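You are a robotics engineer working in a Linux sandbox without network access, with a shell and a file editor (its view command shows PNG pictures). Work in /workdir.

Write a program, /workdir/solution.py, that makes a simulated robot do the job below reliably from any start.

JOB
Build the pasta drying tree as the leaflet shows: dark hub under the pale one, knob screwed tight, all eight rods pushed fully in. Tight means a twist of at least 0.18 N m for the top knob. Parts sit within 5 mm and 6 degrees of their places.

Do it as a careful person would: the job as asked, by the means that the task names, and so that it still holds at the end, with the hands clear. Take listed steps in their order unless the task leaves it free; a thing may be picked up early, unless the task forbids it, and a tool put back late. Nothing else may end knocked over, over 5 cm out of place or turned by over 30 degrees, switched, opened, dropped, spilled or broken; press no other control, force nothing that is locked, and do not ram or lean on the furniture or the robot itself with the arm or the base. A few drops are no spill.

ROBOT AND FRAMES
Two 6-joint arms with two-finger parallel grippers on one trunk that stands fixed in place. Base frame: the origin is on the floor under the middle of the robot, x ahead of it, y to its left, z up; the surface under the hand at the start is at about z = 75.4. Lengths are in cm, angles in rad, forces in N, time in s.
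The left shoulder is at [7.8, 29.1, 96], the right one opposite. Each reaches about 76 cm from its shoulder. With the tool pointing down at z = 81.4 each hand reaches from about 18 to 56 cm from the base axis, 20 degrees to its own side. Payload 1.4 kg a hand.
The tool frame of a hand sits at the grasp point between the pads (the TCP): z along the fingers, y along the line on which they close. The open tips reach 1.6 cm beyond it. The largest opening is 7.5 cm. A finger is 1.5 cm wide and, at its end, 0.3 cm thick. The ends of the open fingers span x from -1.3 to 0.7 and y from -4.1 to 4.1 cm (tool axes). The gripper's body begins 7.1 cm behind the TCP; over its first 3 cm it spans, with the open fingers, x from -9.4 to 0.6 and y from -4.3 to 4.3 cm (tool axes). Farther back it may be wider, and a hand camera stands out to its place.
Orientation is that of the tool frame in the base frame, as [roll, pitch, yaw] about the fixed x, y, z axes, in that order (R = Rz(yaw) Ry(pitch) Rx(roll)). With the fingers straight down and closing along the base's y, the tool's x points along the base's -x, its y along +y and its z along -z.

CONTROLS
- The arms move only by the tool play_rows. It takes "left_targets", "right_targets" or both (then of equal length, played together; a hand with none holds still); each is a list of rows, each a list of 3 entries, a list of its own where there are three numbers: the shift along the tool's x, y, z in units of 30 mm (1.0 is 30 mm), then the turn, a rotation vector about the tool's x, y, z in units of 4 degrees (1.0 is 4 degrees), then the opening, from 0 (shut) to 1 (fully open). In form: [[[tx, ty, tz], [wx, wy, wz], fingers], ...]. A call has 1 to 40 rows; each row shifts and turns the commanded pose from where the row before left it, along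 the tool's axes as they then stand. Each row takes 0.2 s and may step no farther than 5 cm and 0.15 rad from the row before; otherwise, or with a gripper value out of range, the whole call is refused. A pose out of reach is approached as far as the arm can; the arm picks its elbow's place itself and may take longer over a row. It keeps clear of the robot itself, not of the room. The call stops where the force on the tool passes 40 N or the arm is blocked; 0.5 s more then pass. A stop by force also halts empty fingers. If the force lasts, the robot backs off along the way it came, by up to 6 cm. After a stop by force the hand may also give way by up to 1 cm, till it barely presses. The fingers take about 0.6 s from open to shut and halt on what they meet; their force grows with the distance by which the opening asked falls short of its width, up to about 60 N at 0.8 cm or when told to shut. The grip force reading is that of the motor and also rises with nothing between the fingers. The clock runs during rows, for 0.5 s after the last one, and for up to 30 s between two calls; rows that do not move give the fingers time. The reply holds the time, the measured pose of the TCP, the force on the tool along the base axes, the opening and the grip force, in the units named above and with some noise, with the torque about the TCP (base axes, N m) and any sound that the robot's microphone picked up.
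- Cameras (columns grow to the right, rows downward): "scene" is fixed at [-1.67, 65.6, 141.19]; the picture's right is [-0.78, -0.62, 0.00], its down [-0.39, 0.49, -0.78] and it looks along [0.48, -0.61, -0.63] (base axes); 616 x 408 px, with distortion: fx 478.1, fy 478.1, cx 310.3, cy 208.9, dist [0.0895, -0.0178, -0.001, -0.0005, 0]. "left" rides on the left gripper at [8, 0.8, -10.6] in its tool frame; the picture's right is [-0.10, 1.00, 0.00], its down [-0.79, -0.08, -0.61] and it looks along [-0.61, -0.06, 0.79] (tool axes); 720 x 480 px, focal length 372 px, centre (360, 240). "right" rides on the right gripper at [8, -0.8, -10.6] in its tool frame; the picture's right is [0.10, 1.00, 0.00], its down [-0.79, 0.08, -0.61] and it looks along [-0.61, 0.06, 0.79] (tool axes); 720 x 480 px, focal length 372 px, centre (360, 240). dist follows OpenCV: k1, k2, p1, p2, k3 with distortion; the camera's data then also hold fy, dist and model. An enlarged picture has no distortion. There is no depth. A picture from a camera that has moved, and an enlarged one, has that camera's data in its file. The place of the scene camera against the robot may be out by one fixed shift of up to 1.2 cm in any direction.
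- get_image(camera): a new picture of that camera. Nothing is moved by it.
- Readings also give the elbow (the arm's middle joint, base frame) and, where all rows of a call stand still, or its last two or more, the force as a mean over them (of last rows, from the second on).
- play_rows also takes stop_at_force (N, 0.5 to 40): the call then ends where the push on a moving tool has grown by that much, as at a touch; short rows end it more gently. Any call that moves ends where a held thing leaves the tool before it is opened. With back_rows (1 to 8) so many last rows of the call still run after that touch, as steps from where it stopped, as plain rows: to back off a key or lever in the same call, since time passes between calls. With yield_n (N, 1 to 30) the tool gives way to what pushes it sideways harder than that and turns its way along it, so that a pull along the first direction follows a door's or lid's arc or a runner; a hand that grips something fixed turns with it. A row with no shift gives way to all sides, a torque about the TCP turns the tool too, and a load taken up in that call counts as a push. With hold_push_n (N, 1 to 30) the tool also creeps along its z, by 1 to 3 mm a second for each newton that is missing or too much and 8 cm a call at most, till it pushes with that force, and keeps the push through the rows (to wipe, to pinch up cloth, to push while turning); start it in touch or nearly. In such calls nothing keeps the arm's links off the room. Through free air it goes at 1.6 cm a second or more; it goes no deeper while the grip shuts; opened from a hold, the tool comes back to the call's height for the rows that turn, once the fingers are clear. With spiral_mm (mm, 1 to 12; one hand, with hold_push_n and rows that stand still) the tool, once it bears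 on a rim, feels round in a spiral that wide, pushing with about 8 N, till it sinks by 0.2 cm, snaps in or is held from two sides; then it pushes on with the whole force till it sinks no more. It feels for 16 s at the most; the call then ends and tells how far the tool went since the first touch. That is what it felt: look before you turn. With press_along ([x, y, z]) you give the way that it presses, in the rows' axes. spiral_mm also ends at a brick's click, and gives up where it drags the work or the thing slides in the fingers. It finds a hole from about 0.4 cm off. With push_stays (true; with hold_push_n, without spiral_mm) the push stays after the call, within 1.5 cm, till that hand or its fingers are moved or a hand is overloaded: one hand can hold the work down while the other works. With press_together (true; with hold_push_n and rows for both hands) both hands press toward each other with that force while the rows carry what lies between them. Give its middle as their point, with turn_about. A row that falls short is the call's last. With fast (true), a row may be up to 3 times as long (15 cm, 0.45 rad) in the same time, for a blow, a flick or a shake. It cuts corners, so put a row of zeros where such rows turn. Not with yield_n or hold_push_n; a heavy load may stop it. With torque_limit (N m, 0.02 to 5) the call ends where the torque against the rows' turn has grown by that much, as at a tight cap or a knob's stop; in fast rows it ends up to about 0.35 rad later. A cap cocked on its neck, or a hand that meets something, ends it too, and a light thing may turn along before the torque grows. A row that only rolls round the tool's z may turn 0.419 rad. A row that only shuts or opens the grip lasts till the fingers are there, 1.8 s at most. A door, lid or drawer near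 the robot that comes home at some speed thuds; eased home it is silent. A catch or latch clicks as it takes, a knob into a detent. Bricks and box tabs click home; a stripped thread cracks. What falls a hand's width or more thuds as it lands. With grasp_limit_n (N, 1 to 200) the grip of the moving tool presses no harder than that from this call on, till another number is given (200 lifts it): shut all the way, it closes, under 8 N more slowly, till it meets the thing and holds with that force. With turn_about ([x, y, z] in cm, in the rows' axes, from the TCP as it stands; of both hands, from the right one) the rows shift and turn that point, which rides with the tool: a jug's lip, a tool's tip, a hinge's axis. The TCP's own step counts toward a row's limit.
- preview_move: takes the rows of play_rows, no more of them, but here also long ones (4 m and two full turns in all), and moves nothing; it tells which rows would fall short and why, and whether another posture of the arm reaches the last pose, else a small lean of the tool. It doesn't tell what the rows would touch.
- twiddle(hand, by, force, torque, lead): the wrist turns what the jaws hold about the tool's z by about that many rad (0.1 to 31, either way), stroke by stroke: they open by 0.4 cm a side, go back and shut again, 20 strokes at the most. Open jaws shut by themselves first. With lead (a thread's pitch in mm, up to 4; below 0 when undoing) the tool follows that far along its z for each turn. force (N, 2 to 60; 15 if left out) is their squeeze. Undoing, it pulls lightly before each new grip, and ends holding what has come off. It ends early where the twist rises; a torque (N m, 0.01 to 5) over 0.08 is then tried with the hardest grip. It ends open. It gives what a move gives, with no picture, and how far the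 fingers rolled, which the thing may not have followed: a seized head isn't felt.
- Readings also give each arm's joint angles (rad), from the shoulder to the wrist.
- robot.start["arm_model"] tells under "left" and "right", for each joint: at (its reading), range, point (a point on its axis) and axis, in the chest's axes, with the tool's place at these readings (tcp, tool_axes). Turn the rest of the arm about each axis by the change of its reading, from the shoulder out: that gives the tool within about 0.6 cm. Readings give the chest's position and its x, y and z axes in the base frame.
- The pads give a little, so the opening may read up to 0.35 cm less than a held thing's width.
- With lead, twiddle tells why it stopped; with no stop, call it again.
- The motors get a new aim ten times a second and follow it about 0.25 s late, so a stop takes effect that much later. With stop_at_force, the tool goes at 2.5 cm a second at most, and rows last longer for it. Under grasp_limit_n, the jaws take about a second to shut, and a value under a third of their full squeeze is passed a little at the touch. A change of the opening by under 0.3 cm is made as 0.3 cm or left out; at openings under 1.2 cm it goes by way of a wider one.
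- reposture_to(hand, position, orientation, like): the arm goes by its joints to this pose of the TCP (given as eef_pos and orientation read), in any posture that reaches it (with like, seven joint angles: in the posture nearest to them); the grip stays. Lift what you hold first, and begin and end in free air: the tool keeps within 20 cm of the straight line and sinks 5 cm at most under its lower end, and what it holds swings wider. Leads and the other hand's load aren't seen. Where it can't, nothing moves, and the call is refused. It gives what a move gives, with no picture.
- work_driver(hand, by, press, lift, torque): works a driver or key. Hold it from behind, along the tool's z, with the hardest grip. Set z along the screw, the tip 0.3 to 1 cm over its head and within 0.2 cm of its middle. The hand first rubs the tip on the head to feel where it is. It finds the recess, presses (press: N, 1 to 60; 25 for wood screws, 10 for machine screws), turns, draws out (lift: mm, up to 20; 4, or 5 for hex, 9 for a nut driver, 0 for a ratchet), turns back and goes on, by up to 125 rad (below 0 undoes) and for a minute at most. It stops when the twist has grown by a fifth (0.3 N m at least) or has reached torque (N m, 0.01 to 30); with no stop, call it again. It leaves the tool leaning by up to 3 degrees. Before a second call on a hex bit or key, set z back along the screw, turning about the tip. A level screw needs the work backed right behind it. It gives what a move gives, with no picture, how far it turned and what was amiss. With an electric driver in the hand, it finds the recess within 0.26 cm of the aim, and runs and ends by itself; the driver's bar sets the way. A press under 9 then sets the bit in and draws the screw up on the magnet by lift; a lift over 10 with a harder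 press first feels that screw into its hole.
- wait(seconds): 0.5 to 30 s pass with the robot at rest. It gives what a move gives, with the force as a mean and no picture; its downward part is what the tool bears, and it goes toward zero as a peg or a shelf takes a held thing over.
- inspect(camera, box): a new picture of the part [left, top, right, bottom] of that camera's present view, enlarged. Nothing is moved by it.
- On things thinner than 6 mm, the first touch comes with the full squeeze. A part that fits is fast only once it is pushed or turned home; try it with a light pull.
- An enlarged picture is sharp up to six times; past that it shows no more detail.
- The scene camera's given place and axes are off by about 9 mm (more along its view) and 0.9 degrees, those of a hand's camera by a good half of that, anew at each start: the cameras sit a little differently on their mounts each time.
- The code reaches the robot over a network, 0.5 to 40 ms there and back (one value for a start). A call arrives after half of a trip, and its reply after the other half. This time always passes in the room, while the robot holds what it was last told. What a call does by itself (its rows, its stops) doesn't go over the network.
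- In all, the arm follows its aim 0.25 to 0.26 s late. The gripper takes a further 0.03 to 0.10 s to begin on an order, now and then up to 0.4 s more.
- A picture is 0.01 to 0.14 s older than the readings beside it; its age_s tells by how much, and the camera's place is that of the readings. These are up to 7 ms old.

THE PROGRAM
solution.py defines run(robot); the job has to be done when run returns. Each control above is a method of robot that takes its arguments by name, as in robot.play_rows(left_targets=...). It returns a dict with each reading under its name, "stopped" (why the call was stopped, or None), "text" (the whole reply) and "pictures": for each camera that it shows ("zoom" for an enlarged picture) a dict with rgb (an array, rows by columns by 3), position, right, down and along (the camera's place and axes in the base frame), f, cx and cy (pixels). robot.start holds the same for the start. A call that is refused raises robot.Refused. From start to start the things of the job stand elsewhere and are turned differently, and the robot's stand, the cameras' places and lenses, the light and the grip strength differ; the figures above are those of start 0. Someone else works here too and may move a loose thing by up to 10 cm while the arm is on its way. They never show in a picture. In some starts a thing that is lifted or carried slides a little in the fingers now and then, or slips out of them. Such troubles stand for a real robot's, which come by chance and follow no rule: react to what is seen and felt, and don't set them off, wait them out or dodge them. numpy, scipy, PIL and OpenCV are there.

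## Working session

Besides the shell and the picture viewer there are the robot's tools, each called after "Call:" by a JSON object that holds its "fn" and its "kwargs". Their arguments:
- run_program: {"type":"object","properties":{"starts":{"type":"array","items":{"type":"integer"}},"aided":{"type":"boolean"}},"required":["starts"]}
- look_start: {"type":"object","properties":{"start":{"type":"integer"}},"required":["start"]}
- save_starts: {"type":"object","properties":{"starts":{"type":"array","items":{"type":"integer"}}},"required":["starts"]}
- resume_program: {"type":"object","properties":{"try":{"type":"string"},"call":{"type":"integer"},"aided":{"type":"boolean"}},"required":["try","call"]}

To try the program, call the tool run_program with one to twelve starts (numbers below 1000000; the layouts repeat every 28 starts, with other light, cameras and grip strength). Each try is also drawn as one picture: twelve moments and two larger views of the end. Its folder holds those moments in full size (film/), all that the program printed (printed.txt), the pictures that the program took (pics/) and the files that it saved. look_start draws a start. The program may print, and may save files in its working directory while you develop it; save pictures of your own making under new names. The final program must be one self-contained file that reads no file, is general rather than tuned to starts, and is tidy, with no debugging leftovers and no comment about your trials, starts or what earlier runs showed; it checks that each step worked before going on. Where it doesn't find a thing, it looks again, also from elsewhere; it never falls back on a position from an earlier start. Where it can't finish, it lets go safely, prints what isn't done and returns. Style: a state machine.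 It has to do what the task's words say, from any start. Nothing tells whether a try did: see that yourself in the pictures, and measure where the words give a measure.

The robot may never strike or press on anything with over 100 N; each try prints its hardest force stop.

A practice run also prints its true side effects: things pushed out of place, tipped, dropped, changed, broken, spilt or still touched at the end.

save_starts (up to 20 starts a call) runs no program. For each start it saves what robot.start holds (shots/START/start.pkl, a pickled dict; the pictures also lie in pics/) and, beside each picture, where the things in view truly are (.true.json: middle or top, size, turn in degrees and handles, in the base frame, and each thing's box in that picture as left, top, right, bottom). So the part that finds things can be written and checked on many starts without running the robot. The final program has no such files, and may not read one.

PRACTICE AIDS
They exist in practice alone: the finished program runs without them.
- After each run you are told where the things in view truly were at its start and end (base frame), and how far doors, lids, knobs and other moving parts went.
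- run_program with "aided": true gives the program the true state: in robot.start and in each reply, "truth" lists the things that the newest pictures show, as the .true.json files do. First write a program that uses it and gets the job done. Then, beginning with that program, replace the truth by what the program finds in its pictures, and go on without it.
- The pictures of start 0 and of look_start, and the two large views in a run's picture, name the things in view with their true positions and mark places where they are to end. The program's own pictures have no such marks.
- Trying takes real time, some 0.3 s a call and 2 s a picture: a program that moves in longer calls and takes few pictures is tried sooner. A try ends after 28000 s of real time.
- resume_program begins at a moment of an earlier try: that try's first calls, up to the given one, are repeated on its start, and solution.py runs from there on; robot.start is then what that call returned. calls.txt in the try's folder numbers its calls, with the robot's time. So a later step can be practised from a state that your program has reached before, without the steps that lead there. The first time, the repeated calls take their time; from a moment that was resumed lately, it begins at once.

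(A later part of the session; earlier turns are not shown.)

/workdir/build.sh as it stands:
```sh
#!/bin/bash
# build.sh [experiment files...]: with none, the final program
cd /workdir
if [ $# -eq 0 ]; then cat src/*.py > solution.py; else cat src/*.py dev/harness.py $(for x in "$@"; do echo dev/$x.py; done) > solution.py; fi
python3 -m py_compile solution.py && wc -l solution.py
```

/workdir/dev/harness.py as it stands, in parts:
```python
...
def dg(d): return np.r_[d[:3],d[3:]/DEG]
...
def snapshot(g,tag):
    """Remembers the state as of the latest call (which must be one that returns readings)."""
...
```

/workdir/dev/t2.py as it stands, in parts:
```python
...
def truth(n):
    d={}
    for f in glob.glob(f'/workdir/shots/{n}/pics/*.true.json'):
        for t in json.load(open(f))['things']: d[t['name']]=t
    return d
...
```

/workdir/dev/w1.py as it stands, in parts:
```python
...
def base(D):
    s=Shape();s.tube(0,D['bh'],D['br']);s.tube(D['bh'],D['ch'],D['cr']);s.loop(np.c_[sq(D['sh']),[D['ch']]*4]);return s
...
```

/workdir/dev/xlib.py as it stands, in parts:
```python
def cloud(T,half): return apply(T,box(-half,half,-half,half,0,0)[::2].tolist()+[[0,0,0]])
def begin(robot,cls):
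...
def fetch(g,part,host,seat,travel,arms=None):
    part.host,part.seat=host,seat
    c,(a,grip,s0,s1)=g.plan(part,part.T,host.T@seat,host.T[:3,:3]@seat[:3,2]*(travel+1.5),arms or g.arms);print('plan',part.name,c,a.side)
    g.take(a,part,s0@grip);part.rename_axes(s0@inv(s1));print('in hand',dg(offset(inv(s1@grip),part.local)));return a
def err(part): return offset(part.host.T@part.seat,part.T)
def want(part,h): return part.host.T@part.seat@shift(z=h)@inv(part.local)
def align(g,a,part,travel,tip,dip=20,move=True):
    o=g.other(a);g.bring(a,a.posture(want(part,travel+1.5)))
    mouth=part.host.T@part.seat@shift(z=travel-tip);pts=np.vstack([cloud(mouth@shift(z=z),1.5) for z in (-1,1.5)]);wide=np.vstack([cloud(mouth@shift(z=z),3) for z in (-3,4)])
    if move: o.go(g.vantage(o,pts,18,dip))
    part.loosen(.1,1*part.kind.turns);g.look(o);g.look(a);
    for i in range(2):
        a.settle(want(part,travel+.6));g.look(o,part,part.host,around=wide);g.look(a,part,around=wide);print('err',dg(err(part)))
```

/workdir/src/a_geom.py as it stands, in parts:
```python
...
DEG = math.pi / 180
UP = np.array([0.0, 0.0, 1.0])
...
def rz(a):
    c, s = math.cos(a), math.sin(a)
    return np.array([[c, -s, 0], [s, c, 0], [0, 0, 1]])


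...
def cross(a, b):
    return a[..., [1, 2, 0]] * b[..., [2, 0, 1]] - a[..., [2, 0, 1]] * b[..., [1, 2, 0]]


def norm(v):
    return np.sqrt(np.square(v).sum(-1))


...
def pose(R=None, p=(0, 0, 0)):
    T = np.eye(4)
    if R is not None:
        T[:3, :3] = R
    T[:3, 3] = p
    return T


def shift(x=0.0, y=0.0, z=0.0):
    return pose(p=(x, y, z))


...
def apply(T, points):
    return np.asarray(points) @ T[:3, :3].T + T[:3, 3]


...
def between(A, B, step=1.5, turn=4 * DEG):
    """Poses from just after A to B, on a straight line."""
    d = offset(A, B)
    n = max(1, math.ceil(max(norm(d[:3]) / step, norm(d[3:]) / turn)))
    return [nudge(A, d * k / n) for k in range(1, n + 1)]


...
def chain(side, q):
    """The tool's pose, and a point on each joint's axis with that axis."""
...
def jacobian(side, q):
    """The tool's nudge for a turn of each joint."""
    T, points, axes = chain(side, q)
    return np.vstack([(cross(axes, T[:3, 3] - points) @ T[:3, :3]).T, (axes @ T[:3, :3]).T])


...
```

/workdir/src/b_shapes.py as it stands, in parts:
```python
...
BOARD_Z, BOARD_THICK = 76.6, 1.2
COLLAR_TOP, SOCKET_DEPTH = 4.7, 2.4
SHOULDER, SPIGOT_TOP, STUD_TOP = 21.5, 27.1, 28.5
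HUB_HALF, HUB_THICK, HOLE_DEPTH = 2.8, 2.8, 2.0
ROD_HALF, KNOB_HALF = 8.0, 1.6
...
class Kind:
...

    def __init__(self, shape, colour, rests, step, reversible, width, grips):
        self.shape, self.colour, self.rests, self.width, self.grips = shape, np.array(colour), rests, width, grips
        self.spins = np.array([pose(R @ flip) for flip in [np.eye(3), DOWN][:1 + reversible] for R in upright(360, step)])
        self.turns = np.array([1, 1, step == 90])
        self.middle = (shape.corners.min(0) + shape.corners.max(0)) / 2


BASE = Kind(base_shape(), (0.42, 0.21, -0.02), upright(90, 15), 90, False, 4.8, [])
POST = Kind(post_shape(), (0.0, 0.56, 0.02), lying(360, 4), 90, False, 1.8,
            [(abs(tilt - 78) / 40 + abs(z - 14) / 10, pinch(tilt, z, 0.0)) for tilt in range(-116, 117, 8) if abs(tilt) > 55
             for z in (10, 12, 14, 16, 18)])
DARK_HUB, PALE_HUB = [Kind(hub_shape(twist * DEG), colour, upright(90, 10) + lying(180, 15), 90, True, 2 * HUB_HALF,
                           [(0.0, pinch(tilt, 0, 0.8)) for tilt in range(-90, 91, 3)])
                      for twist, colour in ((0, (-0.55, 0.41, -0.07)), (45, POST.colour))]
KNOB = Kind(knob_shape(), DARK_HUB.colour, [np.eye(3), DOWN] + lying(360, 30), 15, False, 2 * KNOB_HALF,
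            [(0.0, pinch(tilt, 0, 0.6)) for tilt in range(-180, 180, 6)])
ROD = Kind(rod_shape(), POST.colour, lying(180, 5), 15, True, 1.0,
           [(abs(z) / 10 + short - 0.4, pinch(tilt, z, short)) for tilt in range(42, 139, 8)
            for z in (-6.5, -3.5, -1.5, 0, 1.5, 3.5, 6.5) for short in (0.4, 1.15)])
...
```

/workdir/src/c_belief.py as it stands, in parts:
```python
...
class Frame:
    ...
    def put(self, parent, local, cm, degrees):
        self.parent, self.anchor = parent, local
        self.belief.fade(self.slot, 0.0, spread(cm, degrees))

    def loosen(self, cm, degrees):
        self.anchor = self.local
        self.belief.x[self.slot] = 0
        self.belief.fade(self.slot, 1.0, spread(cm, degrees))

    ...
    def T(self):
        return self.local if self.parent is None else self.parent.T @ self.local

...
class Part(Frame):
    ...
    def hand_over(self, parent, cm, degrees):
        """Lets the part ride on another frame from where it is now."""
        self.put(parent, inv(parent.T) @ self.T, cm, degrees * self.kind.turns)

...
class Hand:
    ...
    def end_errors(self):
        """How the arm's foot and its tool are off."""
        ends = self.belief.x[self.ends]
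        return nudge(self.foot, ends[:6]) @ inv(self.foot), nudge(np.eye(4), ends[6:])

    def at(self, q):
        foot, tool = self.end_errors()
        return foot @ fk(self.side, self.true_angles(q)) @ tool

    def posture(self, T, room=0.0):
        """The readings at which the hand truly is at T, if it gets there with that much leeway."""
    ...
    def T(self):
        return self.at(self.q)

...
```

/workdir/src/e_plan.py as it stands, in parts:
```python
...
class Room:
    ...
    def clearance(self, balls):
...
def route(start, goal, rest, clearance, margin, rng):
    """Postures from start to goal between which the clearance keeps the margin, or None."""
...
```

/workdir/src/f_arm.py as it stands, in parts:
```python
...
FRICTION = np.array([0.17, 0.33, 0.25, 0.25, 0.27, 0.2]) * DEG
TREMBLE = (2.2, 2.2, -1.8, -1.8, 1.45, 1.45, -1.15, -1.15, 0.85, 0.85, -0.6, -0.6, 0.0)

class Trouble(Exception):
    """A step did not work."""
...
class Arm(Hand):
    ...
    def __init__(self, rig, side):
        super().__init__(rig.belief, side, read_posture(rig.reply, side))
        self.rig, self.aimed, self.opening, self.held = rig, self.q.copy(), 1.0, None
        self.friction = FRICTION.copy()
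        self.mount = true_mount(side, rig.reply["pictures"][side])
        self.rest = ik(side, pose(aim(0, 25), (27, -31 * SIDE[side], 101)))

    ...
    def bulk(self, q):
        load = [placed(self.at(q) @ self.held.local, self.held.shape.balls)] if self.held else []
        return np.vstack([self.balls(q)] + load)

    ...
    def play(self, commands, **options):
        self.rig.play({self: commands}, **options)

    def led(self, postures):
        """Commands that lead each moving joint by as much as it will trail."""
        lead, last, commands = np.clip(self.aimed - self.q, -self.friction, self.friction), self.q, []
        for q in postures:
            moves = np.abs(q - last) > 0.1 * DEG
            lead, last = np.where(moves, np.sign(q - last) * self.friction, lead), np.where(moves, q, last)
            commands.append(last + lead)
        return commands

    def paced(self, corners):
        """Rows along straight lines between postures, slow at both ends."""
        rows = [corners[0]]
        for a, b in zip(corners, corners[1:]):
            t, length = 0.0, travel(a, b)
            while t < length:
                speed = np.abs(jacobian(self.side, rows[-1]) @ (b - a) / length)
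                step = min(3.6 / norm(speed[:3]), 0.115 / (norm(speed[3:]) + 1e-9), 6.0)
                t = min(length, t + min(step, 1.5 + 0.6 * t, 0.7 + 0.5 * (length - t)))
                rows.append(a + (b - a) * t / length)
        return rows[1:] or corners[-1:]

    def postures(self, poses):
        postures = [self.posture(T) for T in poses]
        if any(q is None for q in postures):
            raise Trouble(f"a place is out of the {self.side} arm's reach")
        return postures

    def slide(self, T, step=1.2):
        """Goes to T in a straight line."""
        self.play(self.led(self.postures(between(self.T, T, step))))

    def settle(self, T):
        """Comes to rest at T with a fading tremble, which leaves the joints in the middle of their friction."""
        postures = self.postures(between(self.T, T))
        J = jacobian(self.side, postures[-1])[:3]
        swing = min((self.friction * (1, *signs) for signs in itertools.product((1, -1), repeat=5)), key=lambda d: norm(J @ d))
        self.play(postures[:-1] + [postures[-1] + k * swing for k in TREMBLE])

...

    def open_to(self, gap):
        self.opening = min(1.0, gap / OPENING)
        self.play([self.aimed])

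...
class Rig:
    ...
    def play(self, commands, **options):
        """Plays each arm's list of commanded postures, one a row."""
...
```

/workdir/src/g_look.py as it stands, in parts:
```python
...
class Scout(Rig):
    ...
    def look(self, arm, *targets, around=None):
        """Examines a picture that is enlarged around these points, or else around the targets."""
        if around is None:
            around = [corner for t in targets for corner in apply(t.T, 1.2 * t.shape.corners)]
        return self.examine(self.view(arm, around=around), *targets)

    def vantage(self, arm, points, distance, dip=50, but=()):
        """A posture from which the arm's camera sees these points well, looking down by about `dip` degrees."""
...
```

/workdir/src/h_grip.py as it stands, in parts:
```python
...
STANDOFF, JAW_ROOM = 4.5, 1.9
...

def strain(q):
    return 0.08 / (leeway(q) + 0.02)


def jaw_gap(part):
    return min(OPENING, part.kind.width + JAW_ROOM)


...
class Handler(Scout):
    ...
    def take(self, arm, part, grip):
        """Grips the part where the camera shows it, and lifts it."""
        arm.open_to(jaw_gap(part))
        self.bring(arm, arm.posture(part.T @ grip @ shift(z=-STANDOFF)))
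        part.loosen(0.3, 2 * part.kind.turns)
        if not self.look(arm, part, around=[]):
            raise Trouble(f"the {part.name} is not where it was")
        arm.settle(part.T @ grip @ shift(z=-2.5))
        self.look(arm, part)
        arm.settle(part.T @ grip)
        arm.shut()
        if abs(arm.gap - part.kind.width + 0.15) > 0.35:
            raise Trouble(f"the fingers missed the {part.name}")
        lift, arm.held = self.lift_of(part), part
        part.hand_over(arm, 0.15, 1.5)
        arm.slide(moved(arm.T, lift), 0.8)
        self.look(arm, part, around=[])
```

View /tmp/a.jpg

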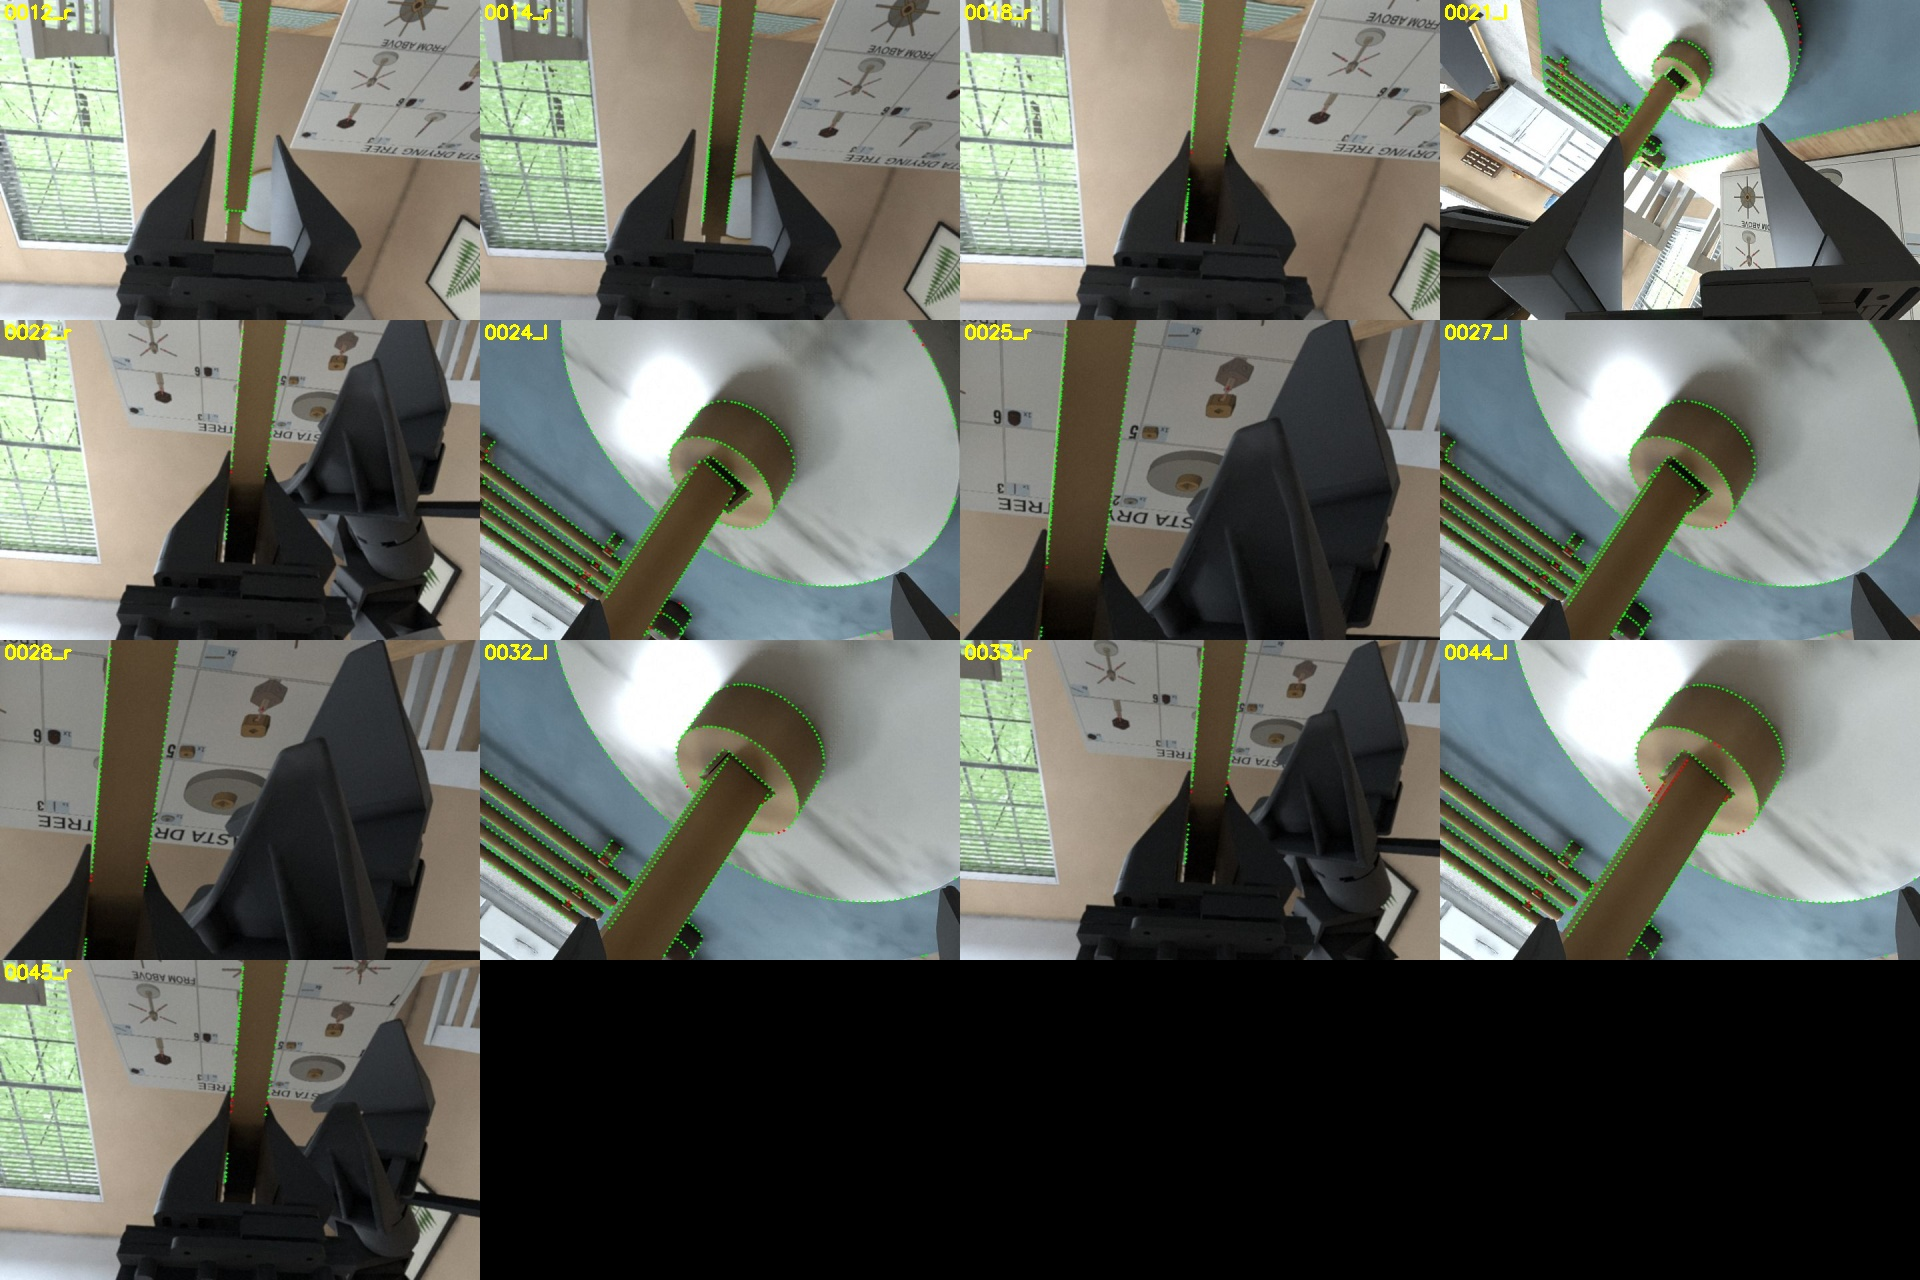

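```bash
cd /workdir
python3 - <<'E'
s=open('src/b_shapes.py').read()
s=s.replace("SOCKET_DEPTH = 4.7, 2.4","SOCKET_DEPTH = 4.7, 3.5")
s=s.replace("reversible, width, grips):\n        self.shape, self.colour, self.rests, self.width, self.grips = shape, np.array(colour), rests, width, grips\n",
"reversible, width, newtons, grips):\n        self.shape, self.colour, self.rests = shape, np.array(colour), rests\n        self.width, self.weight, self.grips = width, newtons, grips\n")
s=s.replace("False, 4.8, [])","False, 4.8, 17.0, [])").replace("90, False, 1.8,\n","90, False, 1.8, 0.55,\n").replace("2 * HUB_HALF,\n","2 * HUB_HALF, 0.45,\n").replace("2 * KNOB_HALF,\n","2 * KNOB_HALF, 0.15,\n").replace("15, True, 1.0,\n","15, True, 1.0, 0.09,\n")
open('src/b_shapes.py','w').write(s)
s=open('src/f_arm.py').read()
s=s.replace("TREMBLE = (","STIFFNESS = np.array([8000.0, 8000.0, 8000.0, 1000.0, 1000.0, 1000.0])\nWIGGLE = (1.5, 1.5, -1.3, -1.3, 0.0)\nTREMBLE = (")
s=s.replace("self.friction = FRICTION.copy()","self.bias = np.zeros(6)")
a=s.index("    def led(");b=s.index("    def paced(")
s=s[:a]+'''    def strain(self, q, force, point):
        """How far the soft joints have to be commanded beyond q to exert a force at a point (base frame)."""
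        _, points, axes = chain(self.side, q)
        return cross(axes, point - apply(self.end_errors()[0], points)) @ force / STIFFNESS

    def command(self, q):
        """What holds the arm and its load at q."""
        if self.held is None:
            return q + self.bias
        return q + self.bias + self.strain(q, self.held.kind.weight * UP, apply(self.at(q) @ self.held.local, self.held.kind.middle))

    def led(self, postures):
        """Commands that lead each moving joint by as much as it will trail."""
        lead, last, commands = np.clip(self.aimed - self.command(self.q), -FRICTION, FRICTION), self.q, []
        for q in postures:
            moves = np.abs(q - last) > 0.1 * DEG
            lead, last = np.where(moves, np.sign(q - last) * FRICTION, lead), np.where(moves, q, last)
            commands.append(self.command(last) + lead)
        return commands

    def shaken(self, command, pattern):
        """A tremble about a command that frees the joints from friction and hardly moves the TCP."""
        J = jacobian(self.side, command)[:3]
        swing = min((FRICTION * (1, *signs) for signs in itertools.product((1, -1), repeat=5)), key=lambda d: norm(J @ d))
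        return [command + k * swing for k in pattern]

'''+s[b:]
a=s.index("    def settle(");b=s.index("    def open_to(")
s=s[:a]+'''    def settle(self, T, point=(0, 0, 0), within=0.12):
        """Comes to rest at T, till that point of the tool's frame is so near its place."""
        for _ in range(3):
            *way, q = self.postures(between(self.T, T))
            self.play([self.command(p) for p in way] + self.shaken(self.command(q), TREMBLE))
            self.bias = np.clip(self.bias + 0.7 * (q - self.q), -1.5 * DEG, 1.5 * DEG)
            if norm(apply(self.T, point) - apply(T, point)) < within:
                break

    def go(self, goal, margin=2.0):
        """Goes to a posture by a way that keeps clear of everything."""
        room = self.rig.room(self)
        corners = route(self.q, goal, self.rest, lambda q: room.clearance(self.bulk(q)), margin, self.rig.rng)
        if corners is None:
            raise Trouble(f"no clear way for the {self.side} arm")
        self.bias = self.bias * math.exp(-travel(self.q, goal) / 20)
        self.play(self.led(self.paced(corners)))

'''+s[b:]
open('src/f_arm.py','w').write(s)
s=open('src/h_grip.py').read()
s=s.replace("def strain(q)","def cramp(q)").replace("strain(q)","cramp(q)")
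s=s.replace("arm.settle(part.T @ grip @ shift(z=-2.5))","arm.slide(part.T @ grip @ shift(z=-2.5))").replace("arm.settle(part.T @ grip)\n","arm.settle(part.T @ grip, within=0.25)\n")
s+='''
    def release(self, arm, parent, cm, degrees):
        """Opens the hand and draws it back."""
        part, arm.held = arm.held, None
        part.hand_over(parent, cm, degrees)
        arm.play([arm.command(arm.q)])
        arm.open_to(jaw_gap(part))
        arm.slide(arm.T @ shift(z=-STANDOFF))
'''
open('src/h_grip.py','w').write(s)
E
cat >> dev/xlib.py <<'E'
def push_home(g,a,part,tip,limit,step=.8,floor=-.3):
    force=0
    for i in range(30):
        h=err(part)[2];axis=(part.host.T@part.seat)[:3,2];q=a.posture(want(part,max(h-step,floor)))
        a.play(a.shaken(a.command(q)+a.strain(q,-force*axis,apply(part.T,(0,0,-tip))),WIGGLE))
        gained=h-err(part)[2];print('   f',force,'err',dg(err(part)))
        if gained>.3: force=max(0,force-1.5)
        elif force>=limit: break
        else: force+=1.5
E
sed -i 's/a.settle(want(part,travel+.6));/a.settle(want(part,travel+.6),apply(part.local,(0,0,-tip)));/' dev/xlib.py
cat > dev/x3.py <<'E'
def experiment(robot):
    g=begin(robot,Handler);L,R=g.arms
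    a=R;a.go(g.vantage(a,cloud(g.base.T@shift(z=4.7),2.4),22));g.look(a);g.look(a,g.base,around=cloud(g.base.T@shift(z=4),4))
    p=g.post;a=fetch(g,p,g.base,shift(z=1.2),3.5)
    align(g,a,p,3.5,0,35);push_home(g,a,p,0,4.5);g.release(a,g.base,.05,1);p.put(g.base,p.seat,.03,(.7,.7,.7));g.look(a,p);g.look(L,p);print('seat',dg(err(p)),robot.truth['square post'])
    snapshot(g,'post')
    for h,seat,travel in ((g.hubs[0],shift(z=22.9),7.0),(g.hubs[1],pose(rz(45*DEG),(0,0,25.7)),4.2)):
        a=fetch(g,h,p,seat,travel,[L]);align(g,a,h,travel,1.4,0);snapshot(g,'above'+h.name[0])
        a.settle(want(h,travel-.9),(0,0,0));g.look(R,h,p,around=cloud(h.T,4));print('err',dg(err(h)))
        push_home(g,a,h,1.4,4.5);h.loosen(.1,1);p.loosen(.01,.5);g.look(R,h,p,around=cloud(h.T,5));print('seat',dg(err(h)),robot.truth[h.name])
        g.release(a,p,.05,1);p.loosen(.01,.5);g.look(a,h,p);g.look(R,h,p,around=cloud(h.T,5));print('seat',dg(err(h)),robot.truth[h.name]);snapshot(g,h.name[0])
    k=g.knob;a=fetch(g,k,p,shift(z=28.7),1.4,[R]);align(g,a,k,1.4,1.6,0);snapshot(g,'abovek')
    push_home(g,a,k,1.6,3,.5);snapshot(g,'onk')
E
./build.sh xlib x3 && sed -i 's/s.r\[side+._finger_gap.\]=max(g\*7.5,1.0)/s.r[side+"_finger_gap"]=g*7.5 or s.r[side+"_finger_gap"]-2.0/' dev/dry.py && python3 dev/dry.py 18 | cut -c1-150 | tail -8
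```

```text
1506 solution.py
  #237 t331.9 R play n5 p[ 41.61   2.47 105.65] lag[ 0. -0.  0. -0.  0. -0.] F[-0.3 -0.6  0.2] M[0.   0.01 0.04] g-394.9 0   
   f 1.5 err [-0.33 -0.32 -1.33 -1.49  1.57 -0.01]
  #238 t333.4 R play n5 p[ 41.93   2.78 106.67] lag[ 0. -0.  0. -0.  0. -0.] F[-0.3 -0.6  0.2] M[0.   0.01 0.04] g-404.9 0   
   f 0 err [ 0.    0.   -0.29  0.01 -0.01  0.  ]
  #239 t333.4 L wait n0 p[ 40.32   8.62 110.17] lag[ 0. -0.  0. -0.  0. -0.] F[-0.4 -0.9 -0.7] M[0.   0.01 0.02] g7.5 0 {'seconds': 0.5}  
  #239 t333.4 R wait n0 p[ 41.93   2.78 106.67] lag[ 0. -0.  0. -0.  0. -0.] F[-0.3 -0.6  0.2] M[0.   0.01 0.04] g-404.9 0 {'seconds': 0.5}  
SNAP onk call 239 clock 333.40000000000003
wall 6 cpu 8 calls 239
```

```bash
cd /workdir && sed -i "s/print(('.'\*90+'\\\\n')\*int(os.environ.get('PAD',0)),end='')/print('.'*2400)/" dev/harness.py && grep -n "2400" dev/harness.py | cut -c1-100 && ./build.sh xlib x3 && cat > dev/p.sh <<'E'
#!/bin/bash
# p.sh RUN from-call to-call [width]
f=$(ls -d /workdir/runs/$1* | head -1)/printed.txt
awk -v a=${2:-0} -v b=${3:-99999} '/^  #[0-9]+/{n=substr($1,2)+0} n>=a&&n<=b' $f | grep -v '^\.\.\.\.' | sed 's/ board:[0-9/]*//; s/ play n/ n/; s/\[ */[/g; s/ *\]/]/g; s/  */ /g' | if [ -z "$RODS" ]; then sed 's/ rod [0-9]:[0-9/]*//g'; else cat; fi | cut -c1-${4:-200}
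E
chmod +x dev/p.sh
```

```text
72:        pickle.dump(LOG,open('log.pkl','wb'));print('.'*2400);print('wall %.0f cpu %.0f calls %d'
1506 solution.py
```

Call:
{"fn": "run_program", "kwargs": {"starts": [0,18], "aided": true}}

```text
start 0: the program ran to its end; ended at 159 s after 102 calls; force stops 0; side effects: none; picture: runs/011_start0/film.png
truly, at the start (base frame, cm): square post middle [57.0, -24.0, 90.8], turned -90.0 degrees; dark hub middle [57.0, 31.0, 78.0], turned -90.0 degrees; drying rod middle [41.0, 29.5, 78.1], turned 0.0 degrees; drying rod middle [41.0, 33.7, 78.1], turned 0.0 degrees; drying rod middle [41.0, 37.9, 78.1], turned 0.0 degrees; drying rod middle [41.0, 42.1, 78.1], turned 0.0 degrees; pale hub middle [57.0, 40.5, 78.0], turned -90.0 degrees; drying rod middle [41.0, -13.5, 78.1], turned 0.0 degrees; drying rod middle [41.0, -17.7, 78.1], turned 0.0 degrees; drying rod middle [41.0, -21.9, 78.1], turned 0.0 degrees; drying rod middle [41.0, -26.1, 78.1], turned 0.0 degrees; top knob middle [49.5, -9.5, 78.2], turned -70.0 degrees; marble base middle [48.0, 8.0, 78.9], turned -90.0 degrees; blue work board middle [47.0, 8.0, 77.5], turned -90.0 degrees
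truly, at the end (base frame, cm): square post middle [45.7, -17.5, 79.5], turned -109.0 degrees; dark hub middle [47.3, 8.1, 82.7], turned -90.0 degrees; drying rod middle [41.0, 29.5, 78.1], turned 0.0 degrees; drying rod middle [41.0, 33.7, 78.1], turned 0.0 degrees; drying rod middle [41.0, 37.9, 78.1], turned 0.0 degrees; drying rod middle [41.0, 42.1, 78.1], turned 0.0 degrees; pale hub middle [57.0, 40.5, 78.0], turned -90.0 degrees; drying rod middle [41.2, -14.2, 78.1], turned 8.0 degrees; drying rod middle [41.0, -17.7, 78.1], turned 0.0 degrees; drying rod middle [42.4, -21.8, 78.1], turned 0.0 degrees; drying rod middle [41.0, -25.9, 78.4], turned -3.0 degrees; top knob middle [49.7, -9.6, 78.2], turned -67.0 degrees; marble base middle [48.0, 8.0, 78.9], turned -90.0 degrees; blue work board middle [47.0, 8.0, 77.5], turned -90.0 degrees; pasta tree leaflet middle [77.5, 8.0, 88.7], turned -90.0 degrees
un_path>.Trouble: the robot refused: it found no way there; nothing moved
...................................................................................................................................................................................................................................................................................................................................................................................................................................................................................................................................................................................................................................................................................................................................................................................................................................................................................................................................................................................................................................................................................................................................................................................................................................................................................................................................................................................................................................................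.............................................................................................................................................................................................................................................................................................................................................................................................................................................................................................................................................................................................................................................................................................................................................................................................................................................................................................................................................................................................................................................
wall 360 cpu 9 calls 102

start 18: the program ran to its end; ended at 76 s after 49 calls; force stops 0; side effects: none; picture: runs/011_start18/film.png
truly, at the start (base frame, cm): square post middle [52.0, -29.0, 90.8], turned -90.0 degrees; dark hub middle [52.0, 26.0, 78.0], turned -90.0 degrees; drying rod middle [36.0, 24.5, 78.1], turned 0.0 degrees; drying rod middle [36.0, 28.7, 78.1], turned 0.0 degrees; drying rod middle [36.0, 32.9, 78.1], turned 0.0 degrees; drying rod middle [36.0, 37.1, 78.1], turned 0.0 degrees; pale hub middle [52.0, 35.5, 78.0], turned -90.0 degrees; drying rod middle [36.0, -18.5, 78.1], turned 0.0 degrees; drying rod middle [36.0, -22.7, 78.1], turned 0.0 degrees; drying rod middle [36.0, -26.9, 78.1], turned 0.0 degrees; drying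 rod middle [36.0, -31.1, 78.1], turned 0.0 degrees; top knob middle [49.4, -22.2, 78.2], turned -14.0 degrees; marble base middle [43.0, 3.0, 78.9], turned -90.0 degrees; blue work board middle [42.0, 3.0, 77.5], turned -90.0 degrees
truly, at the end (base frame, cm): square post middle [43.0, 3.0, 92.0], turned -90.0 degrees; dark hub middle [46.9, 19.7, 78.0], turned -90.0 degrees; drying rod middle [36.0, 24.5, 78.1], turned 0.0 degrees; drying rod middle [36.0, 28.7, 78.1], turned 0.0 degrees; drying rod middle [36.0, 32.9, 78.1], turned 0.0 degrees; drying rod middle [36.0, 37.1, 78.1], turned 0.0 degrees; pale hub middle [52.0, 35.5, 78.0], turned -90.0 degrees; drying rod middle [36.0, -18.5, 78.1], turned 0.0 degrees; drying rod middle [36.0, -22.7, 78.1], turned 0.0 degrees; drying rod middle [36.0, -26.9, 78.1], turned 0.0 degrees; drying rod middle [36.0, -31.1, 78.1], turned 0.0 degrees; top knob middle [49.4, -22.2, 78.2], turned -14.0 degrees; marble base middle [43.0, 3.0, 78.9], turned -90.0 degrees; blue work board middle [42.0, 3.0, 77.5], turned -90.0 degrees; pasta tree leaflet middle [72.5, 3.0, 88.7], turned -90.0 degrees
is not where it was")
<run_path>.Trouble: the dark hub is not where it was
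................................................................................................................................................................................................................................................................................................................................................................................................................................................................................................................................................................................................................................................................................................................................................................................................................................................................................................................................................................................................................................................................................................................................................................................................................................................................................................................................................................................................................................................................................................................................................................................................................................................................................................................................................................................................................................................................................................................................................................................................................................................................................................................................................................................................................................................................................................................................................................................................................................................................................................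
wall 153 cpu 8 calls 49
```

```bash
cd /workdir && dev/p.sh 011_start0 10 62 190; dev/p.sh 011_start18 19 47 170
```

```text
 #10 t15.3 R n1 p[44.52 5.41 90.01] lag[0.22 -0.03 0.33 -0.38 0.33 0.03] F[-1.8 -2.9 -0.1] M[0. 0.03 0.04] g3.69 0 
 #11 t20.4 R n22 p[52.73 -23.24 91.64] lag[0.05 0.44 0.21 -0.7 -0.14 0.38] F[-0.3 -0.7 0.1] M[-0.04 0.02 -0.01] g3.69 0 
 #12 look right f372 hand[0.15 0.01 -0.12 -0.04 0.27 -0.02] post:146/152 | post[0.31 -0.08 0.2 -0.11 0.82 -0.05]
 #13 t21.7 R n3 p[54.92 -23.29 91.24] lag[-0.23 0.5 -0.77 0.67 -0.3 -0.1] F[-6.4 -1.3 0.7] M[0.01 -0.13 0.] g3.69 0 
 #14 look right f372 hand[0.01 0.03 0.01 -0.07 0.02 0.03] post:132/137 | post[-0.01 -0.07 0.04 -0.02 0.21 -0.12]
 #15 t25.2 R n14 p[57.47 -23.42 90.61] lag[0.11 0.03 -0.27 0.28 0.16 -0.02] F[-4. -0.1 1.] M[0.05 -0.05 -0.05] g3.69 0 
 #16 t26.1 R n1 p[57.46 -23.4 90.62] lag[0.03 0.04 -0.27 0.28 0.06 -0.03] F[-0.9 -1.2 -0.2] M[0.02 -0.06 -0.03] g1.71 60 {'grasp_limit_n': 200} 
 #17 t27.8 R n6 p[57.48 -23.4 95.17] lag[0.05 -0.48 -0.57 -0.23 0.06 -0.02] F[1.3 0. -4.3] M[-0.02 -0.09 -0.01] g1.71 60 
 #18 look right f372 hand[0. 0. 0. 0. 0. 0.] post:89/93 | post[-0.04 -0.12 -0. -0.23 -1.27 0.01]
in hand [0.02 -0.09 0.04 -0.27 -1.21 0.04]
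 #19 t31.9 R n17 p[48.16 8.49 97.58] lag[0.2 0.64 0.16 0.7 0.02 0.74] F[2.1 1.6 1.2] M[-0.07 0.06 0.1] g1.71 60 
 #20 t34.8 L n11 p[44.01 14.96 87.94] lag[0.27 0.35 0.1 -0. -0.27 0.1] F[-0.6 -0.6 2.4] M[0.05 0.02 0.01] g7.5 0 
 #21 look left f372 hand[-0.1 0.12 -0.13 -0.14 0.05 0.03] base:127/144 post:62/66 knob:24/30 | 
 #22 look right f372 hand[0.02 -0.02 -0.11 -0.03 -0.09 0.22] post:102/106 | 
 #23 t38.4 R n14 p[48.14 8.31 97.59] lag[0.01 0.83 0.22 0.43 -1.08 0.65] F[-5. -9.1 0.3] M[-0.03 -0.08 0.03] g1.71 60 
 #24 t41.8 R n14 p[48.2 8.27 97.56] lag[0.06 1.49 0.39 1.46 -2.04 1.39] F[-0.2 0.4 3.5] M[-0.26 0.12 -0.02] g1.71 60 
 #25 t45.1 R n14 p[48.15 8.37 97.48] lag[0.04 2.12 0.5 2.45 -2.55 1.88] F[-1.1 -1.5 5.4] M[-0.29 0.07 -0.03] g1.71 60 
 #26 look left f820 hand[0.03 0.01 -0.02 -0.03 0. 0.04] base:214/238 post:92/101 knob:48/58 | post[0.02 -0.07 0. -0.03 -0.31 -0.29] base[0.02 -0.01 0. -0.04 0.02 -0.02]
 #27 look right f449 hand[0.01 -0. -0.01 0.02 0.01 -0.] post:132/138 | post[0.02 0. 0. -0. -0.02 0.07]
err [0.73 0.1 5.6 1. -2.25 -1.02]
 #28 t48.7 R n14 p[48.37 8.3 97.51] lag[0.09 1.82 1.33 1.92 -3.16 1.94] F[-1.7 -1.7 5.] M[-0.25 0.06 -0.04] g1.71 60 
 #29 t52.1 R n14 p[48.3 8.25 97.46] lag[0.28 2.32 1.09 2.58 -2.58 1.78] F[-0.2 -1. 6.7] M[-0.27 0.21 0.02] g1.71 60 
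 #30 t55.4 R n14 p[48.18 8.26 97.46] lag[0.18 2.25 0.85 3.12 -2.97 1.87] F[-2.4 -3. 5.6] M[-0.2 0.05 0.05] g1.71 60 
 #31 look left f821 hand[0.01 0. -0. -0.01 -0. 0.02] base:207/237 post:90/101 knob:47/53 | post[-0.02 -0.04 0.01 -0.02 0. -0.1] base[0.01 0. 0.01 -0.02 0.01 -0.03]
 #32 look right f436 hand[0. 0. 0. 0.02 0.01 -0.01] post:132/137 | post[0. 0. 0. 0. -0.03 0.03]
err [0.8 0.12 5.59 1.47 -2.35 -1.55]
 #33 t57.2 R n5 p[48.22 8.45 97.52] lag[0.22 1.69 0.78 2.69 -2.58 1.16] F[-0.8 -3.5 5.3] M[-0.11 0.06 -0.01] g1.71 60 
 f 0 err [0.67 0.4 5.67 1.71 -1.57 -1.05]
 #34 t58.8 R n5 p[48.2 8.51 97.45] lag[0.2 2.07 1.37 4. -2.8 1.11] F[-1.5 -3.5 5.2] M[-0.19 -0.02 0.05] g1.71 60 
 f 1.5 err [0.62 0.41 5.59 1.54 -1.44 -0.98]
 #35 t60.3 R n5 p[48.24 8.37 97.39] lag[0.33 2.87 1.48 5.6 -3.04 1.16] F[-4.1 -6.1 6.1] M[-0.08 -0.07 -0.09] g1.71 60 
 f 3.0 err [0.64 0.27 5.53 1.54 -1.4 -0.93]
 #36 t61.8 R n5 p[48.2 8.5 97.36] lag[0.26 3.34 2.21 6.47 -3.51 1.2] F[-1.7 -1.8 8.6] M[-0.09 -0.13 0.01] g1.71 59 
 f 4.5 err [0.59 0.36 5.5 1.39 -1.35 -0.8]
 #37 t62.7 R n1 p[48.25 8.41 97.49] lag[0.21 1.56 1.11 1.52 -1.78 1.19] F[-4.6 -7.6 3.5] M[-0.12 0.1 0.05] g1.71 60 
 #38 t63.6 R n1 p[47.89 8.38 96.28] lag[0.21 1.36 -0.12 1.33 -0.62 0.89] F[-1.4 -2.4 1.2] M[0. -0.1 -0.06] g3.72 0 
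 #39 t64.9 R n4 p[43.06 8.29 94.93] lag[0.26 -0.73 0.76 -0.12 0.17 -0.01] F[1.5 3.6 -0.6] M[0.02 -0.03 0.06] g3.72 0 
 #40 look right f372 hand[0. 0. 0. 0. 0. 0.] post:41/154 | post(NO)[0. 0. 0. 0. 0. 0.]
 #41 look left f396 hand[-0. 0. 0.01 -0. 0. -0.01] base:116/125 post:31/78 knob:22/28 | post(NO)[-0. 0. 0. -0. -0.01 -0.]
seat [0. 0. 0. 0. 0. 0.] {'name': 'square post', 'centre': [44.4, 7.2, 95.0], 'size': [1.8, 1.8, 28.5], 'yaw': -98.0, 'tilt': 18, 'foot_top_z': [81.1, 108.9]}
 #42 t66.5 L wait n0 p[43.96 15.01 87.92] lag[0.18 0.17 0.08 -0.01 -0.16 0.06] F[-1.5 0. 0.2] M[0.02 0.03 -0.03] g7.5 0 {'seconds': 0.5} 
 #42 t66.5 R wait n0 p[43.05 8.29 94.93] lag[0.24 -0.75 0.76 -0.11 0.14 0.07] F[2.2 2. -0.4] M[0.02 -0.01 0.06] g3.72 0 {'seconds': 0.5} 
SNAP post call 42 clock 66.5
plan dark hub 0.7545428415057972 left
 #43 t67.3 L n1 p[43.95 15.01 87.92] lag[0.17 0.18 0.08 -0.01 -0.16 0.06] F[0.7 0.3 0.3] M[0.05 -0.01 -0.02] g7.5 0 
 #44 t70.3 L n12 p[52.76 31.44 81.92] lag[0.24 0.38 -0.05 0.06 0.52 0.06] F[-2.6 -0.4 1.9] M[-0.01 0.01 0.04] g7.5 0 
 #45 look left f372 hand[-0.03 -0.1 -0.02 0.15 -0.08 -0.2] dark hub:97/107 pale hub:119/132 | dark hub[0.02 0.11 -0.04 0.38 0.14 -0.02]
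 #46 t71.6 L n2 p[54.15 31.45 80.5] lag[0.03 0.4 -0.33 -0.24 0.35 -0.36] F[-7.7 0. 3.6] M[-0.03 0.13 -0.05] g7.5 0 
 #47 look left f1052 hand[-0.01 0.02 -0. -0.01 -0.02 -0.04] dark hub:361/385 | dark hub[-0.03 -0.02 0. -0.02 0.07 0.01]
 #48 t75.1 L n14 p[55.8 31.56 78.57] lag[-0.03 -0.05 -0.05 0.02 -0.05 -0.15] F[0.3 -0.1 -0.4] M[-0.03 -0.02 0.02] g7.5 0 
 #49 t76.5 L n1 p[55.78 31.55 78.57] lag[-0.04 -0.04 -0.04 -0.03 -0.02 -0.05] F[-0.3 -1.1 -0.4] M[0.03 -0.06 0.02] g5.55 60 {'grasp_limit_n': 200} 
 #50 t77.6 L n3 p[55.81 31.55 80.52] lag[-0.03 -0.61 -0.42 0.14 0. -0.01] F[0.2 -0.3 -1.7] M[0.01 -0.07 0.01] g5.55 59 
 #51 look left f372 hand[0.09 -0.15 0.05 0.11 0.11 0.03] dark hub:131/145 pale hub:101/111 | dark hub[-0.03 -0.04 0.09 -0.11 -0.2 0.04]
in hand [0.02 -0.01 0.15 -0.1 -0.31 0.04]
 #52 t82.2 R n19 p[26.98 -30.62 101.2] lag[-0.25 0.03 -0.01 0.43 -0.36 -0.35] F[1.3 1.2 -0.9] M[-0.03 -0.06 -0.03] g3.75 0 
 #53 t88.0 L n25 p[47.33 8.51 109.8] lag[0.18 0.04 -0.02 -0.46 0.49 0.03] F[-7.6 6.6 -7.8] M[-0.08 -0.04 -0.1] g5.55 60 
 #54 t91.4 R n14 p[40.78 2.26 110.61] lag[0.11 0.28 0.01 -0.96 0.05 0.18] F[2.3 0.5 0.6] M[-0.05 0.12 0.07] g3.75 0 
 #55 look right f372 hand[-0.2 0.11 -0.06 -0.18 -0.27 0.06] post:31/50 dark hub:65/88 | 
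 #56 look left f372 hand[-0.04 0.04 -0.04 -0.1 -0.09 0.11] post:27/55 dark hub:126/145 | 
 #57 t94.8 L n13 p[46.98 8.4 108.8] lag[-0.21 -0.3 0.21 -0.4 0.17 -0.12] F[4.1 -2.7 3.3] M[-0.06 0.02 -0.08] g5.55 60 
 #58 t98.0 L n13 p[46.9 8.54 108.83] lag[-0.18 -0.17 0.2 -0.52 0.2 0.02] F[6.7 -4.8 4.] M[0.04 0.1 -0.09] g5.55 59 
 #59 t101.3 L n13 p[47.03 8.53 108.43] lag[-0.27 -0.31 -0.39 -0.04 0.05 0.02] F[-6.2 5. -7.] M[-0.12 -0.05 0.02] g5.55 60 
 #60 look right f938 hand[-0.01 0. 0.01 0.02 0.03 -0.02] post:35/93 dark hub:145/164 | dark hub[-0.03 -0. -0.02 0.24 -0. 0.14] post(NO)[-0. 0.01 0. 0.05 -0.02 0.01]
 #61 look left f660 hand[0.01 0. -0. -0.01 -0. 0.07] post:43/97 dark hub:186/200 | dark hub[-0. 0. -0. -0.18 0.08 0.11]
err [0. -0.07 7.25 0.32 0.23 0.14]
 #62 t104.8 L n13 p[47.1 8.64 108.8] lag[-0.01 -0.44 0.11 -0.28 0.11 0.05] F[2.4 -2.2 1.2] M[0.01 0.04 -0.01] g5.55 60 
 #19 t33.7 R n19 p[42.75 3.53 96.89] lag[0.16 0.25 -0.12 -0.66 0.47 0.] F[-0.4 -1.9 -0.4] M[0.01 -0.04 0.07] g1.7 60 
 #20 t37.1 L n14 p[43.84 10.97 89.38] lag[0.31 0.53 -0.64 0.21 -0.13 -0.02] F[-3.6 0.9 0.2] M[0. -0.04 0.02] g7.5 0 
 #21 look left f372 hand[0.05 0.24 -0.24 -0.26 0.16 0.05] base:129/141 post:56/60 knob:10/12 | 
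 #22 look right f372 hand[0.03 0.02 -0.1 -0. -0.04 0.16] post:81/86 | 
 #23 t40.7 R n13 p[42.61 3.86 96.01] lag[-0.11 -0.36 0. -0.64 0.06 -0.07] F[-1.3 -1.6 -0.6] M[0.02 -0.04 0.04] g1.7 60 
 #24 t43.8 R n13 p[42.72 3.57 96.02] lag[0.02 -0.24 -0.28 -0.6 0.31 -0.06] F[0. -1.7 -1.5] M[-0.02 -0.01 0.01] g1.7 60 
 #25 t47.0 R n13 p[42.75 3.66 96.09] lag[-0.04 -0.39 -0. -0.78 0.28 0.05] F[-0.9 0. -1.4] M[-0.01 0.01 -0.01] g1.7 60 
 #26 look left f783 hand[0.02 -0.01 -0.01 -0.05 0.03 0.02] base:226/241 post:120/125 knob:20/21 | post[-0.06 0.05 0.03 0.14 -0.13 -1.18] base[-0. -0.01 0. -0.05 0.02 -0.]
 #27 look right f568 hand[-0.01 -0. -0.02 0.16 -0.02 0.1] post:134/149 | post[0. -0. -0.01 0. 0.03 0.44]
err [-0.05 0.01 4.1 0.01 -0.1 -0.96]
 #28 t50.5 R n13 p[42.67 3.72 96.21] lag[-0.02 -0.21 -0.39 -0.43 0.24 -0.01] F[0. -0.4 0.1] M[-0.01 0. 0.03] g1.7 60 
 #29 look left f782 hand[0.02 -0.01 -0.01 0. 0. 0.02] base:225/238 post:120/125 knob:19/20 | post[0.06 -0.07 0. 0.02 -0.06 -0.46] base[0.01 -0. -0.01 0. 0. 0.03]
 #30 look right f569 hand[-0.01 0. -0. 0.08 -0.01 0.05] post:134/148 | post[-0. -0. -0. -0.01 0. 0.17]
err [-0.01 0.01 4.13 0.24 -0.13 -0.28]
 #31 t52.3 R n5 p[42.68 3.69 95.5] lag[-0.08 -0. -0.56 -0.42 0.23 -0.31] F[-0.1 -0.1 -1.2] M[-0.01 0.06 0.07] g1.7 60 
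 f 0 err [-0.08 0.06 3.36 0.33 -0.04 -0.04]
 #32 t53.9 R n5 p[42.75 3.76 95.07] lag[-0.1 0.14 -0.2 -0.6 0.19 -0.01] F[-2. -0.8 0.8] M[-0.01 0.13 0.05] g1.7 60 
 f 0 err [0.05 0.13 2.92 0.33 -0.26 0.]
 #33 t55.4 R n5 p[42.83 3.7 94.27] lag[0.03 -0.36 -0.2 -0.42 0.13 -0.13] F[-2.7 -2.3 0.5] M[0.06 -0.03 -0.07] g1.7 60 
 f 0 err [0.09 0.03 2.13 0.15 -0.1 -0.19]
 #34 t56.9 R n5 p[42.75 3.77 93.47] lag[-0.13 -0.29 -0.3 -0.4 0.2 -0.19] F[1.4 -0.2 -1.8] M[0.06 -0.03 -0.01] g1.7 60 
 f 0 err [-0. 0.12 1.33 0.24 -0.05 0.]
 #35 t58.4 R n5 p[42.81 3.69 92.86] lag[-0.12 -0.23 -0.24 -0.16 -0.06 0.21] F[-1.7 -2.2 -0.8] M[0. -0.1 0.02] g1.7 59 
 f 0 err [0.14 0. 0.72 0.06 -0.43 -0.31]
 #36 t60.0 R n5 p[42.81 3.68 92.27] lag[-0.07 -0.16 -0.16 -0.44 -0.25 -0.05] F[-0.6 -1.4 -1.9] M[0.08 -0.05 -0.01] g1.7 60 
 f 0 err [0.12 0.01 0.13 0.13 -0.35 -0.4]
 #37 t61.5 R n5 p[42.8 3.7 92.24] lag[-0.22 -0.04 0.14 -0.86 -0.45 0.1] F[-0.6 -0.6 0.9] M[-0.11 0.1 0.05] g1.7 60 
 f 0 err [0.14 -0.01 0.1 -0.04 -0.43 -0.51]
 #38 t63.0 R n5 p[42.81 3.71 92.21] lag[-0.04 0.54 0.28 0.62 -0.73 0.04] F[-0.4 0.5 2.8] M[-0.07 0.13 0.04] g1.7 60 
 f 1.5 err [0.13 0.03 0.07 0.11 -0.36 -0.28]
 #39 t64.5 R n5 p[42.81 3.72 92.16] lag[-0.13 0.94 0.67 2.06 -1.07 0.16] F[-2.4 -3.3 3.8] M[0.02 0.1 0.01] g1.7 60 
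 f 3.0 err [0.14 0. 0.01 -0.04 -0.39 -0.25]
 #40 t66.0 R n5 p[42.78 3.74 92.15] lag[-0.14 1.46 0.83 3.75 -1.45 0.31] F[-0.9 0. 5.2] M[0.05 0.19 0.06] g1.7 59 
 f 4.5 err [0.13 0.03 0.01 -0.02 -0.48 -0.05]
 #41 t67.0 R n1 p[42.81 3.66 92.27] lag[-0. 0.03 -0.14 -0.07 -0.12 -0.13] F[-2.9 -4.8 0.] M[0.13 0.05 -0.01] g1.7 60 
 #42 t68.3 R n1 p[42.8 3.69 92.28] lag[-0.04 0.05 -0.14 -0.08 -0.08 -0.13] F[-0.1 0.6 0.5] M[0.01 -0.01 -0.03] g3.7 0 
 #43 t69.6 R n4 p[38.52 3.84 93.57] lag[0.11 -0.47 0.68 -0.53 0.4 -0.03] F[1.4 1.6 -0.2] M[0.04 -0.01 0.08] g3.7 0 
 #44 look right f372 hand[0.15 0.04 0. -0.08 0.12 -0.2] post:96/100 | post[0.07 -0.01 0.16 0.52 0.19 -0.09]
 #45 look left f397 hand[-0. -0.01 -0.01 0.04 -0. 0.01] base:123/132 post:62/70 knob:12/14 | post[0.01 0.01 -0.02 0.03 -0.16 0.62]
seat [0. -0. 0. 0.36 0.17 0.35] {'name': 'square post', 'centre': [43.0, 3.0, 92.0], 'size': [1.8, 1.8, 28.5], 'yaw': -90.0, 'tilt': 0, 'foot_top_z': [77.8, 106.3]}
 #46 t71.0 L wait n0 p[43.94 11.27 89.63] lag[0.25 0.45 -0.5 0.2 -0.12 -0.05] F[-1.7 1.9 0.2] M[0. -0.01 0.02] g7.5 0 {'seconds': 0.5} 
 #46 t71.0 R wait n0 p[38.46 3.88 93.46] lag[0.11 -0.49 0.65 -0.43 0.39 -0.01] F[1.7 1.7 -1.3] M[0.01 0. 0.03] g3.7 0 {'seconds': 0.5} 
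SNAP post call 46 clock 71.0
plan dark hub 0.8349077458635624 left
 #47 t71.9 L n1 p[43.94 11.27 89.63] lag[0.25 0.45 -0.5 0.2 -0.12 -0.05] F[-2.6 0.7 -0.3] M[0.03 -0.03 0.03] g7.5 0 
```

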